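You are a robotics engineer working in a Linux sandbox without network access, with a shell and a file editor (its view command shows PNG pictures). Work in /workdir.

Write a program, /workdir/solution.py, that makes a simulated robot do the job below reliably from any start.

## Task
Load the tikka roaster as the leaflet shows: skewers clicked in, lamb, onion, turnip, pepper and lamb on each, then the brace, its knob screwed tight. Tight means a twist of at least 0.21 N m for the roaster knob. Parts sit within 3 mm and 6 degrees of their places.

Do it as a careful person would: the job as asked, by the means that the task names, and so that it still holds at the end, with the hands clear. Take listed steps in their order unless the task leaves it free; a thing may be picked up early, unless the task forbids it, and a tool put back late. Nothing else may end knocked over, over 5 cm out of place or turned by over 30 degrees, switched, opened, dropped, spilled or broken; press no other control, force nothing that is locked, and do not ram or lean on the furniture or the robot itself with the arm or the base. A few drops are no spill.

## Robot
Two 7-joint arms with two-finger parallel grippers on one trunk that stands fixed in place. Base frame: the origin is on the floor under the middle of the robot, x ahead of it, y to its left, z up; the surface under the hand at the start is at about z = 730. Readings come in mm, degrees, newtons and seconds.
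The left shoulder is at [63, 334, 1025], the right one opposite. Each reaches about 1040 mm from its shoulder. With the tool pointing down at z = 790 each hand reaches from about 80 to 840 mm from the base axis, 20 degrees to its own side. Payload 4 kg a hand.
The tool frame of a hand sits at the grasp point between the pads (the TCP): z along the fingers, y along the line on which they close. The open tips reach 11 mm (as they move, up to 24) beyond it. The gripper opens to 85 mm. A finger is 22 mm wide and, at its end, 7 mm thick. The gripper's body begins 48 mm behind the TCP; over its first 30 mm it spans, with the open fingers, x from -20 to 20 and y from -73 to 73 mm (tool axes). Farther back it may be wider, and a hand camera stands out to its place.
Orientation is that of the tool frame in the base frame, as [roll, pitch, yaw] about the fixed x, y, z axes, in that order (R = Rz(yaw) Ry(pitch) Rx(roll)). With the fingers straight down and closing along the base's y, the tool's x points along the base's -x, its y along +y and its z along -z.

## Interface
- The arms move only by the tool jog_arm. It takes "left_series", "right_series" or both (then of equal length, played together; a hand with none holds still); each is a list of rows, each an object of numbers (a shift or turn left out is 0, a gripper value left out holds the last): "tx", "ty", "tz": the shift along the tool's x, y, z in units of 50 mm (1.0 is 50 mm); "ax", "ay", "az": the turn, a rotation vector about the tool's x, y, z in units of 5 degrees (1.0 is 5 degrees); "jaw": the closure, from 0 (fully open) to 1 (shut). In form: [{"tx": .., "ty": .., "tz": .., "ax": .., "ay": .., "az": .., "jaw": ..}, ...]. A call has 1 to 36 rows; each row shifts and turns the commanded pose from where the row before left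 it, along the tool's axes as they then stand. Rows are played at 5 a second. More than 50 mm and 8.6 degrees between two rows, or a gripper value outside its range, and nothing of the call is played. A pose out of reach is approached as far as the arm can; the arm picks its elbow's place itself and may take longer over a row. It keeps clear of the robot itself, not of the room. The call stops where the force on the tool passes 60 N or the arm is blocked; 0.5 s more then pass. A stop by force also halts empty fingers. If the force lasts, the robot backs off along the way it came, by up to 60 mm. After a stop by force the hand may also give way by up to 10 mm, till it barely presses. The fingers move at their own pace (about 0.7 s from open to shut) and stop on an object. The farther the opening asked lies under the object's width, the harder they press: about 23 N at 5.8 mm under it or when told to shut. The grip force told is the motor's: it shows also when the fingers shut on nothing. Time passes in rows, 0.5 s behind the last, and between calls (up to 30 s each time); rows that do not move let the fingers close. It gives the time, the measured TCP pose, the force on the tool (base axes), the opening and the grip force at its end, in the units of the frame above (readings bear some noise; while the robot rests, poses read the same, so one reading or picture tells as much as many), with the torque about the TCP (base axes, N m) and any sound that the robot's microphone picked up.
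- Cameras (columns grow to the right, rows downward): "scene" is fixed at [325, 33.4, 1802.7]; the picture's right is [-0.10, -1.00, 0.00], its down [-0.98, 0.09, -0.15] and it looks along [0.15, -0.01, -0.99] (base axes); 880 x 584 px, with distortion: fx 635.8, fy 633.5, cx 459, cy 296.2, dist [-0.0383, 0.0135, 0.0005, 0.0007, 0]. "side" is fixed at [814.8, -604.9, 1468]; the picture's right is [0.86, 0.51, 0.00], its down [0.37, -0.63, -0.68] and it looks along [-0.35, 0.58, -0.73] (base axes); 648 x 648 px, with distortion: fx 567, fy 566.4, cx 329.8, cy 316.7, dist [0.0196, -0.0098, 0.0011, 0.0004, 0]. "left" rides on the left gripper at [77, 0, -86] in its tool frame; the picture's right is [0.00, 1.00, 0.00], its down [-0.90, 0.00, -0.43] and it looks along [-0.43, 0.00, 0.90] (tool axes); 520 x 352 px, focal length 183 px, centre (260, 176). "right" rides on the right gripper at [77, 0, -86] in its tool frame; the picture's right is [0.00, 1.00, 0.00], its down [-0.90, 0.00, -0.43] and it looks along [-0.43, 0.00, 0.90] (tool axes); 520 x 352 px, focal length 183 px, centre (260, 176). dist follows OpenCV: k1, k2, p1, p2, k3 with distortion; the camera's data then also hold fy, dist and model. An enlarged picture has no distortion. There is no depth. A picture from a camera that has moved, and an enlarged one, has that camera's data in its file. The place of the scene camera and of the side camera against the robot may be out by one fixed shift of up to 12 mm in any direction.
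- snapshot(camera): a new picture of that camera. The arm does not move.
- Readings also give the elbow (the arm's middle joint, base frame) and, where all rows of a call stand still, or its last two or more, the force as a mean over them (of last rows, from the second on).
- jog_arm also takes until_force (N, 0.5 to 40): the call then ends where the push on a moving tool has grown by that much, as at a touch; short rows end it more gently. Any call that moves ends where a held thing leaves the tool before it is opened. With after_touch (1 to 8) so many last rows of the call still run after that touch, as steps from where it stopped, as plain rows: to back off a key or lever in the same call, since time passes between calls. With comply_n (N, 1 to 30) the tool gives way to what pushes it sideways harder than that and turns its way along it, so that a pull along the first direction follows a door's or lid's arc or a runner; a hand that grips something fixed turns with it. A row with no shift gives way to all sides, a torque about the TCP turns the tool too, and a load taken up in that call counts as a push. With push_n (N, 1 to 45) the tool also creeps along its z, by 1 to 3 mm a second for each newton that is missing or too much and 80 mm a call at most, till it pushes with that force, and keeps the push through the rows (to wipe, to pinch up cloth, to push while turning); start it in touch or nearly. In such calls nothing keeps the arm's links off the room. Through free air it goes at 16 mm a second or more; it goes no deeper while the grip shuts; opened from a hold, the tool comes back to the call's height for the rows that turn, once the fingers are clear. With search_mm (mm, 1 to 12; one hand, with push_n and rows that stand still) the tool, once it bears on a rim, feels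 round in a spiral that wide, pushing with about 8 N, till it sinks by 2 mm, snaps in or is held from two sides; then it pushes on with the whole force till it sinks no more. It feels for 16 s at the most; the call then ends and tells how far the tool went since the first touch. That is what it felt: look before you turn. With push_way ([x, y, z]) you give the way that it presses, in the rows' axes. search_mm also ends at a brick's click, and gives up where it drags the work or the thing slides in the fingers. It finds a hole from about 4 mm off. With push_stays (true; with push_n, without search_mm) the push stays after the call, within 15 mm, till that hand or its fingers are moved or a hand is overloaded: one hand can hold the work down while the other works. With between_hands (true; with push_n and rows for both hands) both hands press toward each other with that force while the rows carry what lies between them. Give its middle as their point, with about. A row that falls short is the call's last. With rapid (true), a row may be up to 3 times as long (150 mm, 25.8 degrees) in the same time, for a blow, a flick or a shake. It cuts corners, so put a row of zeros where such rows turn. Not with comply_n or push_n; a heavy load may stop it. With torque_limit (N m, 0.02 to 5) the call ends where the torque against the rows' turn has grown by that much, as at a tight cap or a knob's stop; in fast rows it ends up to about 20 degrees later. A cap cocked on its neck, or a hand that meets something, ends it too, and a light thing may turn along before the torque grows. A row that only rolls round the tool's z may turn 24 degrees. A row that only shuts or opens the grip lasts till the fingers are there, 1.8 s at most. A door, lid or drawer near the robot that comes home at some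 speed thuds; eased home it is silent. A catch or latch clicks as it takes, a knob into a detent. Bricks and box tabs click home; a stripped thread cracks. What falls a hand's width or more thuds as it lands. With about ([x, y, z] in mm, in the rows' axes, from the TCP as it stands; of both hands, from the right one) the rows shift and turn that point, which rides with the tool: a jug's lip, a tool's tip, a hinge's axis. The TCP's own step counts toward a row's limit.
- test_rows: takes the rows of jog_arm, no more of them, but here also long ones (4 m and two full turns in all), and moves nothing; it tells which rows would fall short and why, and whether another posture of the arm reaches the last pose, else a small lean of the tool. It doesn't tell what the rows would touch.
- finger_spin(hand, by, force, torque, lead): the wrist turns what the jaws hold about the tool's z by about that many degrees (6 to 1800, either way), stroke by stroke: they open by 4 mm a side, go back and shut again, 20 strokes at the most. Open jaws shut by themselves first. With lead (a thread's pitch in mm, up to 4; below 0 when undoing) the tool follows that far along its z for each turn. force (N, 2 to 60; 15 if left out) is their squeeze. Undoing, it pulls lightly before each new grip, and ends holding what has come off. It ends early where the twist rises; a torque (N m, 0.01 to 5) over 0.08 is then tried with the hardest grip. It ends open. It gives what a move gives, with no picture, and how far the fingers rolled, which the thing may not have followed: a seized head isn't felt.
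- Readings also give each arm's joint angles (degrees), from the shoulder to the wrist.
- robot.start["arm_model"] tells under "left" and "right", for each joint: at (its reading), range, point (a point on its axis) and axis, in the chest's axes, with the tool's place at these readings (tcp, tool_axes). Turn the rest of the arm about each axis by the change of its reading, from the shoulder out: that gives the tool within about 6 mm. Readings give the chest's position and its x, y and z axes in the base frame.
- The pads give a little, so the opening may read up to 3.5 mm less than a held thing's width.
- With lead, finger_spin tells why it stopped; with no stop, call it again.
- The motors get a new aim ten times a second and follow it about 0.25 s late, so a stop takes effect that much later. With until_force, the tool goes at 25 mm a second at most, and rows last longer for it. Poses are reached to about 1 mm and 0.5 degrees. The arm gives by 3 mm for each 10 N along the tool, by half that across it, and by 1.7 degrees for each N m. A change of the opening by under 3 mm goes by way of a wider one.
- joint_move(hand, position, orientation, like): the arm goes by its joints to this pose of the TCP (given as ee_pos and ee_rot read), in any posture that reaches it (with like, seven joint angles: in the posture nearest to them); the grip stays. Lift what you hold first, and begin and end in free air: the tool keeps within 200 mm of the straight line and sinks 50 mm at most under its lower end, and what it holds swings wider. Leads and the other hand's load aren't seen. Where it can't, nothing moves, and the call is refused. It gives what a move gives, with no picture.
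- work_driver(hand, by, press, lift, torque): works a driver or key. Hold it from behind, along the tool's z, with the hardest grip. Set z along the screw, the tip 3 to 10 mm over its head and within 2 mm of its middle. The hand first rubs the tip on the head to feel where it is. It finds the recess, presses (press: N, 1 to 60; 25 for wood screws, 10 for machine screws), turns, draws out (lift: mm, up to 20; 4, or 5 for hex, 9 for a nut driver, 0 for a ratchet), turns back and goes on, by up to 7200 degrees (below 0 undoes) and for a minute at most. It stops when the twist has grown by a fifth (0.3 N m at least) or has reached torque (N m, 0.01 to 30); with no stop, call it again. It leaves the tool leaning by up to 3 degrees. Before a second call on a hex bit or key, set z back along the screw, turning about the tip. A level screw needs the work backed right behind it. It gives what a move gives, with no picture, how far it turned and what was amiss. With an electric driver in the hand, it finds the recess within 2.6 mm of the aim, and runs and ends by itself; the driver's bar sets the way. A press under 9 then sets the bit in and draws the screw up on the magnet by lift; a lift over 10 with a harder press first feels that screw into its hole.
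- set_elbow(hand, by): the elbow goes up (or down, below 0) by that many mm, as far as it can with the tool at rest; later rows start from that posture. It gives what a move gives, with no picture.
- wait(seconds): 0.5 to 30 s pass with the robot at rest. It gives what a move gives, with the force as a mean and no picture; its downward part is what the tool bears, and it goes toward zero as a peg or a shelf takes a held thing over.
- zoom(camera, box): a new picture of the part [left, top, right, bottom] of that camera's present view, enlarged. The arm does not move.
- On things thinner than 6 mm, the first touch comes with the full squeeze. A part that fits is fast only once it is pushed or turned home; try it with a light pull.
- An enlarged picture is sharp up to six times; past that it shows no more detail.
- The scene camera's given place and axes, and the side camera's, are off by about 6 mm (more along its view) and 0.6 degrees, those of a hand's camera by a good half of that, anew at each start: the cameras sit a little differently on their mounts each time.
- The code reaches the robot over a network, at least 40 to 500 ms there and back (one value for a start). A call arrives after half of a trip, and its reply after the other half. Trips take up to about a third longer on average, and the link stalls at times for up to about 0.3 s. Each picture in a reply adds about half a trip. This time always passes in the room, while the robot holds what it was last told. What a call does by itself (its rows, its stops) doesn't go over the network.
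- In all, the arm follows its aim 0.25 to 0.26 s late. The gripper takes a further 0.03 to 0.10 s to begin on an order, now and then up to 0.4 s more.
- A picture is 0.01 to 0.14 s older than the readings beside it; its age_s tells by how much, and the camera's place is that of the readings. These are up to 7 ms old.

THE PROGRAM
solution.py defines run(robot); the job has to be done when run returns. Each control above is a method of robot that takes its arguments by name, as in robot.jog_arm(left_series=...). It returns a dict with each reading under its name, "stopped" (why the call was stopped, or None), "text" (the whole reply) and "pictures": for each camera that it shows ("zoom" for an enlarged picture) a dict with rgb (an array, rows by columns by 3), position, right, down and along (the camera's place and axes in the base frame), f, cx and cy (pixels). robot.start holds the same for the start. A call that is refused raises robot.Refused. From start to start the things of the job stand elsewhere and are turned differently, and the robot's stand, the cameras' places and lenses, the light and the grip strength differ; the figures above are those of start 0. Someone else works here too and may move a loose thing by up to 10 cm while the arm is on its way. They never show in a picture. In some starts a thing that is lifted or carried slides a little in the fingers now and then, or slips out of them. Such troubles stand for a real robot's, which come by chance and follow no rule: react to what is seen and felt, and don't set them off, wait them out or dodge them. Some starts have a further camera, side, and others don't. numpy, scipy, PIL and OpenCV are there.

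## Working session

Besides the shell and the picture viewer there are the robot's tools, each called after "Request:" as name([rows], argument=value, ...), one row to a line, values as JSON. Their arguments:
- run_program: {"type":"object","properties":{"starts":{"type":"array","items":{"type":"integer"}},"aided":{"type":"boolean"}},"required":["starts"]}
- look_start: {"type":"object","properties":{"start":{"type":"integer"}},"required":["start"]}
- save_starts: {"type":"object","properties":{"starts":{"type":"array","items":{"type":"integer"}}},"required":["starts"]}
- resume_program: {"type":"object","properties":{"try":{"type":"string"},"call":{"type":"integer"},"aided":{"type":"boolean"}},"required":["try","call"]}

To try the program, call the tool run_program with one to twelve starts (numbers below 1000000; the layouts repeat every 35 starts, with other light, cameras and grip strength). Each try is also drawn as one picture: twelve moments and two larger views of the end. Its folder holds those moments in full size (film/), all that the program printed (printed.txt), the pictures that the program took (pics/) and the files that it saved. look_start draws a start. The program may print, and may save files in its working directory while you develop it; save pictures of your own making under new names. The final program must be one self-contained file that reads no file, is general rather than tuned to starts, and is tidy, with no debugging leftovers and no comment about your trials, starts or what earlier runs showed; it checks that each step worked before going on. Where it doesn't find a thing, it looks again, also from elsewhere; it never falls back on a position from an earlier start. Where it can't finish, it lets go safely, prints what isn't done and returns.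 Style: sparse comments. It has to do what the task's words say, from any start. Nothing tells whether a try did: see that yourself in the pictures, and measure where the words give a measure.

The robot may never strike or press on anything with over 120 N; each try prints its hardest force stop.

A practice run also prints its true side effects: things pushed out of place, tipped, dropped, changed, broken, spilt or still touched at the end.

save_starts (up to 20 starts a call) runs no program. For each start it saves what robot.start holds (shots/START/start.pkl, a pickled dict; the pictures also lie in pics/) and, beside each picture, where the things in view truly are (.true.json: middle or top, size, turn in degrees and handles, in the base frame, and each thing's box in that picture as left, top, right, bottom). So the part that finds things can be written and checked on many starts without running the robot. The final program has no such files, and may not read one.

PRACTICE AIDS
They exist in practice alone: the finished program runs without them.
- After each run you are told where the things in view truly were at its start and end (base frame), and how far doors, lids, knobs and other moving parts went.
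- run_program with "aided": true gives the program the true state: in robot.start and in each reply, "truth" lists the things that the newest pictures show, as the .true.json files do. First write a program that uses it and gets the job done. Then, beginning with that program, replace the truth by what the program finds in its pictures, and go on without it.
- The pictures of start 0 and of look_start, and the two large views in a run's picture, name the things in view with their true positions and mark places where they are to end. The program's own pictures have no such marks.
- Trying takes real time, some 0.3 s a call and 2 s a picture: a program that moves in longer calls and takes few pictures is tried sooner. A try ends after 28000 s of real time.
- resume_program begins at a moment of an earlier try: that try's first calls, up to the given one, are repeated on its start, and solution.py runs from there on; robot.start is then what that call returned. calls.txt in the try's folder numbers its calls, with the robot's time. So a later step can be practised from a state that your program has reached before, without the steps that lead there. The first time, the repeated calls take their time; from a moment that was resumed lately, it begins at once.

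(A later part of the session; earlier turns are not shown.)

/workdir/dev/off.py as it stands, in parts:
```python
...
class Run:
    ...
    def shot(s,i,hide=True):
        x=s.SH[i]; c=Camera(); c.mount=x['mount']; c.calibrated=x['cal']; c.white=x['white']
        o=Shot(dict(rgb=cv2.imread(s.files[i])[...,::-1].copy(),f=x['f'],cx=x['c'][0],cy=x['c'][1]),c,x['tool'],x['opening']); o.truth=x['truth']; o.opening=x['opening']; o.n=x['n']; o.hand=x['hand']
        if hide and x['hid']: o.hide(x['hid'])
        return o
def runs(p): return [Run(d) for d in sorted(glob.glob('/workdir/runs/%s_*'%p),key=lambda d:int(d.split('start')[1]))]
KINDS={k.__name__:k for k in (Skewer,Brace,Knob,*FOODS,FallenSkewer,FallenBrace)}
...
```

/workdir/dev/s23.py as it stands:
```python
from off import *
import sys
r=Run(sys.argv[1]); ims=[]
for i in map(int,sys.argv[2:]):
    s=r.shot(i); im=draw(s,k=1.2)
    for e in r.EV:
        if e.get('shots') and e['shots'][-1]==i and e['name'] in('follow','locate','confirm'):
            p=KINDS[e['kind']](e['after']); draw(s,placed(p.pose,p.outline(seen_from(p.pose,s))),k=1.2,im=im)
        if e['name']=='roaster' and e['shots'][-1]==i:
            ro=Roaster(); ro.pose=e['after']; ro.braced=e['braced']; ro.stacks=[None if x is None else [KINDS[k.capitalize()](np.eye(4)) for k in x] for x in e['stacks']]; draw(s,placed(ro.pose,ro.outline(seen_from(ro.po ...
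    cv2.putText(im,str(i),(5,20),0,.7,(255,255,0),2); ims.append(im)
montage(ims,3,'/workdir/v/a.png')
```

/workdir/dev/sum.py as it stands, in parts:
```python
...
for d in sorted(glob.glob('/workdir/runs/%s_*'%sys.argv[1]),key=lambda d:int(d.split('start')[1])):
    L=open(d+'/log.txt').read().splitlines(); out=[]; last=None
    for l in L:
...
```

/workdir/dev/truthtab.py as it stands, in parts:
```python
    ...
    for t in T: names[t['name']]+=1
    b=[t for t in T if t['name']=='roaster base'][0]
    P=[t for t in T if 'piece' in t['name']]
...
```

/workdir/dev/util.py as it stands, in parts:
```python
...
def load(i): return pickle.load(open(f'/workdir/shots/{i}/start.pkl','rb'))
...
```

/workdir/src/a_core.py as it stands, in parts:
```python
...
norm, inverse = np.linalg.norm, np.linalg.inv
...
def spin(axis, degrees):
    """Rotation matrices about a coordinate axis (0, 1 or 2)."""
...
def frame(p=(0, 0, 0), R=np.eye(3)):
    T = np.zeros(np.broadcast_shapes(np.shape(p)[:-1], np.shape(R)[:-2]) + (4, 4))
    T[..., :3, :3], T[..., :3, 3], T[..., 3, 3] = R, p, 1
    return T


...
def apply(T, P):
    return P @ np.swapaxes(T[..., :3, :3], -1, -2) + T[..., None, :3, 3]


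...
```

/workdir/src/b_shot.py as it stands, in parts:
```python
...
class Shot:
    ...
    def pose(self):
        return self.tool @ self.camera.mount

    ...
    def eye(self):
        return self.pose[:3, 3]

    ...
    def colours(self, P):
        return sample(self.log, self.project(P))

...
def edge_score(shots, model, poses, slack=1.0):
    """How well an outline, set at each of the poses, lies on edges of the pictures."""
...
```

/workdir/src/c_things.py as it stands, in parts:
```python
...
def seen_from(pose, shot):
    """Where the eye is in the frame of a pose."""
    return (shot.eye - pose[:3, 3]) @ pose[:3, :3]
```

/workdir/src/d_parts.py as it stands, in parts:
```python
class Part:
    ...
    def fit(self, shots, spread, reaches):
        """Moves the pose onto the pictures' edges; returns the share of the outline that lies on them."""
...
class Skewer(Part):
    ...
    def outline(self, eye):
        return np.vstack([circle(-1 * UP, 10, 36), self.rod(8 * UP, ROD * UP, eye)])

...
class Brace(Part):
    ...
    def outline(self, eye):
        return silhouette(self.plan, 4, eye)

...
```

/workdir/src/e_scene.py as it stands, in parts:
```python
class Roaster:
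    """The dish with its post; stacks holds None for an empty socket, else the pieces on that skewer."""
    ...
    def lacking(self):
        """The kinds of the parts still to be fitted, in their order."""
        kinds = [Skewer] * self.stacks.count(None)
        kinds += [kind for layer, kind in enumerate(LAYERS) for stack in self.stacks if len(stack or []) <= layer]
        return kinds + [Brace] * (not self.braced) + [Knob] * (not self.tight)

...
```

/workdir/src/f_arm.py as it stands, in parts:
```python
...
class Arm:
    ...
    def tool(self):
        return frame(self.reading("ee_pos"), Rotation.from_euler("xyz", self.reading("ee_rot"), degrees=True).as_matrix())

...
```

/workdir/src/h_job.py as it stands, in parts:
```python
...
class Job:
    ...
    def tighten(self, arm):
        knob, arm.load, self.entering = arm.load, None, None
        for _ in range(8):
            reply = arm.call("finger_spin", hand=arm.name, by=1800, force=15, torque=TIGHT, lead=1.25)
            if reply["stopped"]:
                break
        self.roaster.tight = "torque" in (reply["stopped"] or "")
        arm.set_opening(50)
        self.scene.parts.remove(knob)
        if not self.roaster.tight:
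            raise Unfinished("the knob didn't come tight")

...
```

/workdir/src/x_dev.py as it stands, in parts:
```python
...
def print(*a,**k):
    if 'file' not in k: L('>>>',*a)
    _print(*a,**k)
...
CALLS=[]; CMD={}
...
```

View /workdir/v/a.png

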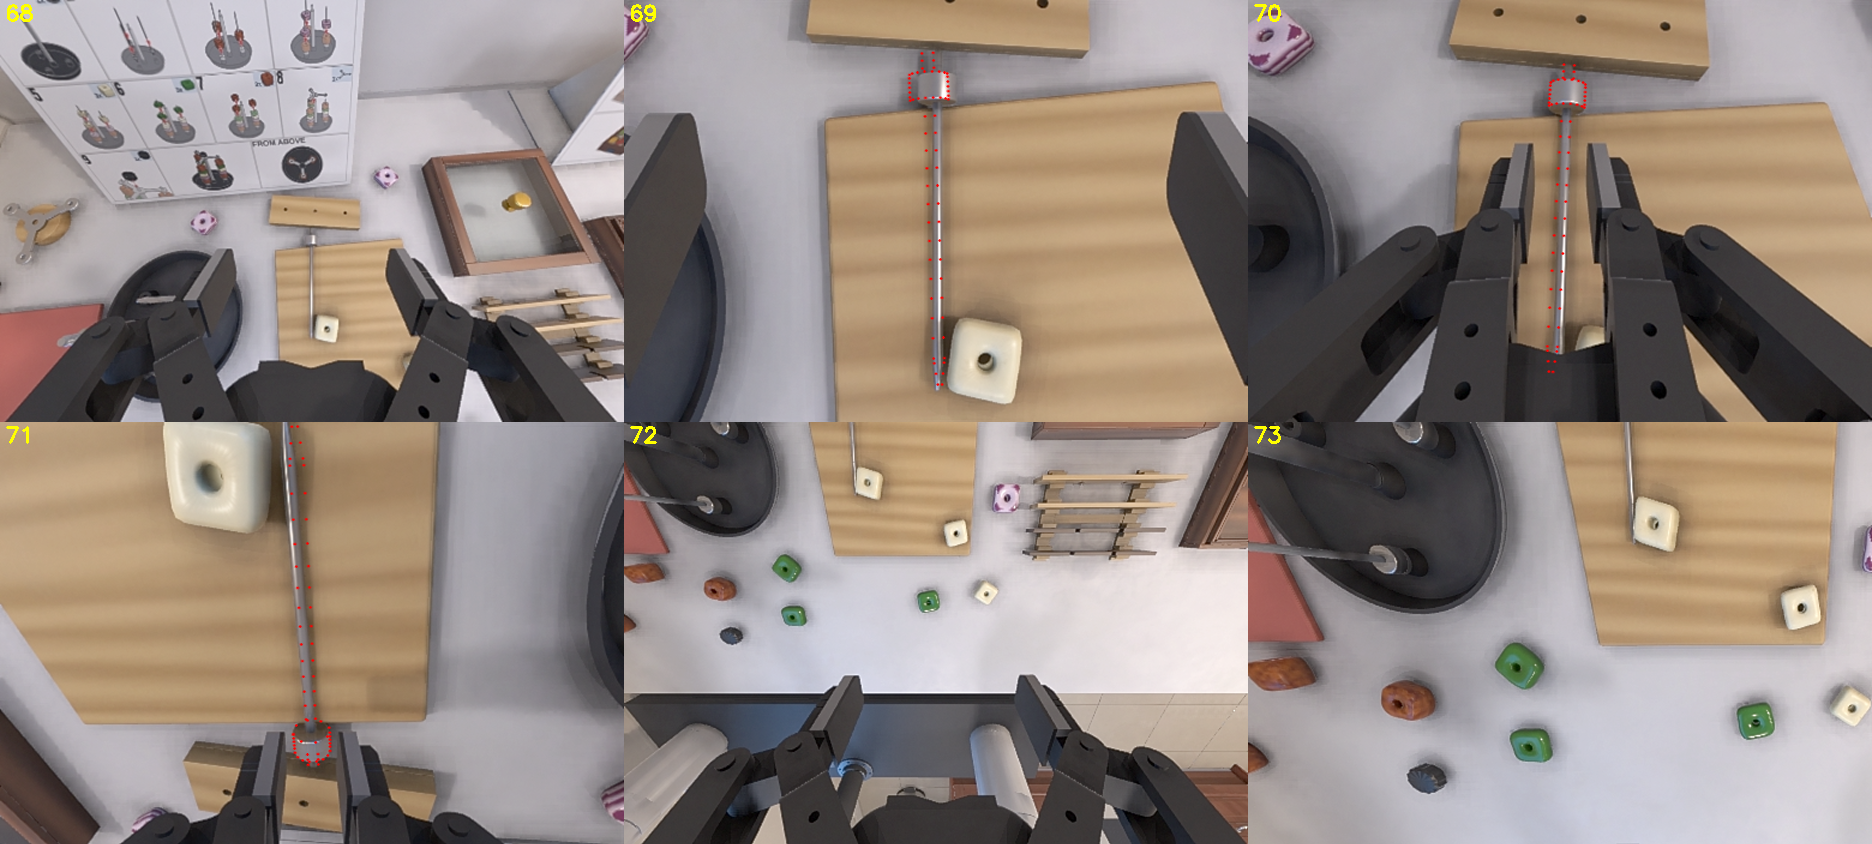

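```bash
cd /workdir; awk '$1>405 && $1<470' runs/019_start19/log.txt | grep -vE "swing|roaster q|at grip" | cut -c1-160 | tail -12; awk '$1>400 && $1<470' runs/019_start34/log.txt | grep -vE "swing|roaster q|at grip" | cut -c1-160 | tail -14; grep -h "enter skewer True" runs/01[89]_*/log.txt | grep -oE "got [-0-9.]+" | cut -c5- | sort -n | tr '\n' ' '; cd dev; cat > s26.py <<'E'
from off import *
for r in runs('019'):
    C=[c for c in r.CALLS if c[2]=='finger_spin']
    if C:
        i=[c[0] for c in r.CALLS].index(C[0][0]); print(r.name,'z0 %.1f'%r.CALLS[i-1][3]['tool'][2,3],[('%.1f'%c[3]['tool'][2,3]) for c in C],[l for l in open(r.d+'/log.txt') if 'enter knob' in l][-1][13:90])
print(C[-1][3]['text'][:900])
E
python s26.py
```

```text
 412.1  247   follow lamb  d [0. 0. 0.] turn [0. 0. 0.] [0.62] err [-0.3 -0.   0.2] tilt 0 pic 80
 421.7  256   follow lamb  d [0. 0. 0.] turn [0. 0. 0.] [0.62] err [-0.3 -0.2  0.2] tilt 0 pic 84
 431.2  265   follow lamb  d [0. 0. 0.] turn [0. 0. 0.] [0.62] err [0.6 0.2 0. ] tilt 0 pic 88
 440.7  274   follow lamb  d [0. 0. 0.] turn [0. 0. 0.] [0.62] err [0.4 0.6 0.1] tilt 0 pic 92
 449.1  282   follow lamb  d [0. 0. 0.] turn [0. 0. 0.] [0.62] err [-0.   0.5  0.3] tilt 0 pic 96
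 458.9  291   follow lamb  d [0. 0. 0.] turn [0. 0. 0.] [0.62] err [ 0.5 -0.1  0.7] tilt 0 pic 100
 462.1  295 >>> Trying again: the lamb couldn't be fitted from this grip.
 465.2  297 PUTDOWN lamb
 465.2  297   route [0.4, 0.1] end 0.0 [ 33.  33. -17.  91.  60.  53. -98.] [ -1.  33. -36. 102. -27.  53. 107.] 0.2s
 408.9  233   follow lamb SLID d [-1.2 -0.2 -1. ] turn [ 0.   0.4 -0.3] [0.52] err [-0.1  0.3  0.3] tilt 1 pic 73
 414.8  238   follow lamb  d [0. 0. 0.] turn [0. 0. 0.] [0.66] err [0.8 0.7 0.1] tilt 1 pic 76
 424.6  247   follow lamb  d [0. 0. 0.] turn [0. 0. 0.] [0.66] err [0.6 0.9 0.4] tilt 1 pic 80
 433.2  255   follow lamb  d [0. 0. 0.] turn [0. 0. 0.] [0.66] err [ 0.4  0.5 -0.1] tilt 1 pic 84
 442.0  263   follow lamb  d [0. 0. 0.] turn [0. 0. 0.] [0.66] err [ 1.   0.5 -0.4] tilt 1 pic 88
 452.1  272   follow lamb  d [0. 0. 0.] turn [0. 0. 0.] [0.62] err [0.7 1.  0.1] tilt 1 pic 92
 466.4  281   follow lamb SLID d [-1.2 -0.3 -1. ] turn [-0.   0.4 -0.3] [0.52] err [-0.1  0.5 -0.2] tilt 0 pic 96
 466.4  284   follow lamb  d [0. 0. 0.] turn [0. 0. 0.] [0.66] err [-0.1  0.5 -0.2] tilt 0 pic 99
 466.4  287   follow lamb  d [0. 0. 0.] turn [0. 0. 0.] [0.62] err [-0.1  0.5 -0.2] tilt 0 pic 102
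 466.4  289 >>> Trying again: the lamb couldn't be fitted from this grip.
 466.4  289 PUTDOWN lamb
 466.4  289   route [0.2, 0.2] end 0.1 [ -2.  46. -58.  89.  70.  35. -45.] [ -0.  41. -47.  95. -14.  59. 103.] 1.2s
-0.7 -0.6 -0.4 -0.3 -0.3 -0.2 -0.1 -0.1 -0.1 -0.0 -0.0 -0.0 -0.0 0.0 0.0 0.1 0.1 0.1 0.2 0.2 0.2 0.2 0.2 0.2 0.2 0.2 0.2 0.3 0.3 0.3 0.3 0.3 0.3 0.3 0.3 0.3 0.3 0.3 0.4 0.4 0.4 0.4 0.4 0.4 0.4 0.4 0.5 0.5 0.5 0.5 0.5 0.5 0.5 0.6 0.6 0.6 0.6 0.6 0.7 0.8 0.8 0.8 0.9 0.9 1.4 1.7 2.2 2.2 12.6 13.3 0 z0 919.2 ['916.8', '915.6', '914.9']  enter knob True l [570.5  79.2 919.8] h-74 t-0 want 0 got -0.6 side [ 0.2 -0
2 z0 920.5 ['918.3', '915.3', '914.2']  enter knob True l [568.2 127.7 921.4] h-106 t0 want 0 got -0.9 side [-0.2 -0
4 z0 919.5 ['916.6', '915.2', '913.1']  enter knob True l [566.8  83.3 921.1] h-26 t-0 want 0 got -1.6 side [0.  0.3
19 z0 919.5 ['916.3', '914.4', '912.0']  enter knob True r [552.5  71.9 919.8] h120 t0 want 0 got -0.3 side [ 0.  -0.
31 z0 921.0 ['919.1', '916.2', '915.1']  enter knob True l [543.2 206.8 921.9] h-62 t0 want 0 got -0.9 side [0.2 0. ]
34 z0 919.9 ['917.2', '915.4', '914.2']  enter knob True l [542.9 120.2 922.1] h16 t0 want 0 got -2.2 side [0.1 0.1] 
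t: 1495.5
left_ee_pos: [542.0, 119.7, 914.2]
left_ee_rot: [179.9, -0.3, -125.1]
left_force: [-0.6, -0.5, -0.2]
left_mean force: [-0.21, 0.11, 0.02]
left_moment: [0.0, 0.0, -0.01]
left_grip_width: 47.0
left_finger_force: 0.2
left_joint angles: [6.3, 39.5, -30.1, 80.3, 20.2, 65.7, 86.1]
left_elbow: [325.0, 305.0, 1351.6]
right_ee_pos: [350.1, -379.9, 1010.1]
right_ee_rot: [-180.0, -0.2, 0.2]
right_force: [0.3, -0.4, 0.3]
right_mean force: [-0.35, -0.13, 0.12]
right_moment: [0.01, 0.02, 0.03]
right_grip_width: 70.6
right_finger_force: 0.0
right_joint angles: [73.8, 18.4, 105.1, 114.6, -19.0, 71.2, 38.7]
right_elbow: [111.9, -200.4, 1420.8]
chest position: [-0.1, -0.1, 1024.8]
chest axes: [[1.0, 0.0, 0.0], [0.0, 1.0, 0.0], [0.0, 0.0, 1.0]]
fingers rolled: 476.0
strokes: 5
stopped: the twist at the wrist rose to the torque asked for
```

```bash
cd /workdir/dev; export OMP_NUM_THREADS=1 OPENBLAS_NUM_THREADS=1; cat > s27.py <<'E'
from off import *
import sys
out=[]
for r in runs('019')[int(sys.argv[1])::2]:
    prev=None
    for e in r.EV:
        if e['name']!='roaster' or len(e['shots'])!=1: continue
        i=e['shots'][0]; s=r.shot(i); ro=Roaster(); ro.pose=e['before']; ro.braced=e['braced']; ro.stacks=[None if x is None else [KINDS[k.capitalize()](np.eye(4)) for k in x] for x in e['stacks']]
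        close=prev is not None and prev['shots'][0]==i-1 and r.SH[i]['hid'] and s.tool[2,3]<r.SH[i-1]['tool'][2,3]-15
        prev=e
        tr=[t for t in (s.truth or []) if 'roaster base' in t['name']]
        q=ro.fit([s],[2.5,1.5,1] if close else [4,2.5,1.5,1])
        m=ro.outline(seen_from(ro.pose,s)); vis=np.isfinite(s.colours(apply(ro.pose,m[:,:3]))[:,0])
        k=120+16+8+(0 if ro.braced else 44)
        turns=np.arange(-60,60,0.5); sc=edge_score([s],m[k:],ro.pose@frame(R=spin(2,turns)),1.0)
        here=sc[abs(turns)<=1.5].max(); other=sc[abs(turns)>5].max()
        out.append((int(r.name),i,bool(close),e['res'],q,norm((ro.pose-e['after'])[:2,3]),vis[:120].mean(),vis[k:].mean(),here,other,len(ro.lacking()),norm((ro.pose-e['before'])[:2,3])))
np.save('/tmp/o%s.npy'%sys.argv[1],np.array(out,float))
E
python s27.py 0 & python s27.py 1; wait; python - <<'E'
import numpy as np
np.set_printoptions(suppress=True,precision=2,linewidth=150)
o=np.vstack([np.load('/tmp/o%d.npy'%i) for i in (0,1)]); c=o[o[:,2]==1]; l=o[o[:,2]==0]
print(len(c),len(l)); print('close poor');print(c[(c[:,3]<0.4)|(c[:,4]<0.45)][:14])
print('close shift',np.percentile(c[:,-1],[50,90,99]))
b=l[l[:,8]<l[:,9]+0.05]; print('look ambiguous',len(b)); print(b[(b[:,0]!=14)|(b[:,1]<155)][:20]); print(b[(b[:,0]==14)&(b[:,1]>=155)][:8]); print(np.percentile(l[:,8]-l[:,9],[5,10,50]))
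E
```

```text
222 433
close poor
[[ 19.    66.     1.     0.3    0.3    0.03   0.22   0.     0.     0.22  15.     0.53]
 [ 19.    70.     1.     0.3    0.3    0.03   0.21   0.     0.     0.2   15.     0.56]
 [ 19.    74.     1.     0.31   0.31   0.07   0.22   0.     0.     0.22  15.     0.4 ]
 [ 19.    78.     1.     0.32   0.32   0.03   0.24   0.     0.     0.24  15.     0.47]
 [ 19.    82.     1.     0.28   0.28   0.02   0.21   0.     0.     0.2   15.     0.35]
 [ 19.    86.     1.     0.32   0.32   0.02   0.23   0.     0.     0.22  15.     0.07]
 [ 19.    90.     1.     0.32   0.32   0.13   0.23   0.     0.     0.22  15.     0.1 ]
 [ 19.    94.     1.     0.25   0.25   0.04   0.2    0.     0.     0.2   15.     0.61]
 [ 19.    98.     1.     0.34   0.34   0.02   0.23   0.     0.     0.24  15.     0.25]
 [ 19.   102.     1.     0.34   0.34   0.01   0.24   0.     0.     0.24  15.     0.41]
 [ 14.   154.     1.     0.19   0.52   4.25   0.33   0.     0.     0.     5.     0.87]
 [ 34.    71.     1.     0.01   0.01   0.     0.02   0.     0.     0.    15.     0.04]
 [ 34.    78.     1.     0.01   0.01   0.     0.02   0.     0.     0.    15.     0.39]
 [ 34.    82.     1.     0.01   0.01   0.     0.02   0.     0.     0.    15.     0.33]]
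close shift [0.39 0.87 1.33]
look ambiguous 36
[[  4.   171.     0.     0.52   0.52   0.     1.     1.     0.85   0.89   2.     0.4 ]
 [ 19.   217.     0.     0.7    0.7    0.     0.61   0.67   0.92   0.89   2.     0.26]
 [ 19.   219.     0.     0.54   0.54   0.     1.     1.     0.95   0.94   2.     0.13]
 [ 31.    16.     0.     0.38   0.16   3.33   0.97   1.    -0.01   0.08  20.     2.1 ]
 [ 31.   174.     0.     0.71   0.71   0.     0.53   0.67   0.93   0.9    2.     0.72]
 [ 31.   176.     0.     0.55   0.55   0.     1.     1.     0.88   0.87   2.     0.67]
 [  5.   221.     0.     0.4    0.4    0.     1.     1.     0.47   0.76   2.     0.12]
 [  5.   222.     0.     0.43   0.43   0.     1.     1.     0.64   0.69   2.     0.22]
 [  5.   223.     0.     0.42   0.42   0.     1.     1.     0.53   0.73   2.     0.42]
 [ 34.    16.     0.     0.63   0.28   0.3    0.89   1.     0.03   0.74  20.     2.67]
 [ 34.    72.     0.     0.61   0.09   3.98   0.35   0.2    0.21   0.24  15.     1.44]
 [ 34.    72.     0.     0.23   0.19   0.09   0.34   0.24   0.17   0.18  15.     0.31]
 [ 34.    74.     0.     0.15   0.15   0.     1.     0.89   0.35   0.41  15.     4.  ]
 [ 34.    75.     0.     0.72   0.11   4.39   0.41   0.28   0.14   0.74  15.     0.84]
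 [ 34.    95.     0.     0.61   0.12   5.98   0.33   0.2    0.21   0.18  15.     1.15]
 [ 34.    95.     0.     0.19   0.17   0.18   0.33   0.17   0.19   0.21  15.     0.64]
 [ 34.    97.     0.     0.1    0.1    0.     1.     0.93   0.28   0.39  15.     1.01]
 [ 34.   100.     0.     0.1    0.1    0.     1.     0.93   0.28   0.39  15.     0.74]
 [ 34.   103.     0.     0.09   0.09   0.     1.     0.93   0.28   0.39  15.     0.85]
 [ 34.   110.     0.     0.09   0.09   0.     1.     0.93   0.27   0.38  15.     0.65]]
[[ 14.   155.     0.     0.78   0.14   8.46   0.35   0.     0.     0.     5.     4.26]
 [ 14.   155.     0.     0.18   0.17   0.55   0.3    0.     0.     0.     5.     0.53]
 [ 14.   157.     0.     0.59   0.59   0.     1.     0.8    0.54   0.81   5.     4.62]
 [ 14.   159.     0.     0.6    0.6    0.     1.     0.83   0.54   0.82   5.     0.4 ]
 [ 14.   160.     0.     0.61   0.61   0.     1.     0.83   0.39   0.86   5.     0.19]
 [ 14.   161.     0.     0.59   0.59   0.     1.     0.82   0.52   0.78   5.     0.56]
 [ 14.   167.     0.     0.56   0.56   0.     1.     1.     0.34   0.92   4.     0.21]
 [ 14.   169.     0.     0.51   0.51   0.     1.     1.     0.36   0.94   4.     0.26]]
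[-0.07  0.07  0.24]
```

```bash
cd /workdir/dev; python s23.py 019_34 94 95 97 98 110 111; grep -E "pic (9[3-9]|1[01][0-9])$" ../runs/019_start34/log.txt | grep roaster | cut -c1-100
```

```text
 452.1  273   roaster q 0.81 [541.7 120.1] d [ 0.4 -0.1] -0.2 pic 93
 455.5  275   roaster q 0.04 [542.5 119.2] d [ 0.8 -0.9] 0.0 pic 94
 455.5  276   roaster q 0.61 [ 777.3 -140.4] d [-4.7  1.6] 0.0 pic 95
 455.5  276   roaster q 0.19 [ 776.8 -140. ] d [-0.4  0.4] -1.2 pic 95
 466.4  282   roaster q 0.10 [ 777.8 -140.3] d [ 1.  -0.2] 2.4 pic 97
 466.4  285   roaster q 0.10 [ 777.6 -140. ] d [ 0.7 -0. ] 2.2 pic 100
 466.4  288   roaster q 0.09 [ 777.7 -139.9] d [0.8 0.1] 2.3 pic 103
 575.6  326   roaster q 0.09 [ 777.4 -139.7] d [0.5 0.4] 0.5 pic 110
 575.6  327   roaster q 0.70 [541.1 118.9] d [-4.9  4.9] 0.0 pic 111
 575.6  327   roaster q 0.54 [541.  119.4] d [-0.1  0.5] 0.4 pic 111
 581.6  331   roaster q 0.87 [541.2 120.1] d [0.2 0.7] -0.3 pic 113
 584.7  333   roaster q 0.48 [542.2 119.7] d [ 1.  -0.4] 0.0 pic 114
 601.2  343   roaster q 0.87 [541.5 120. ] d [-0.7  0.3] 0.1 pic 115
```

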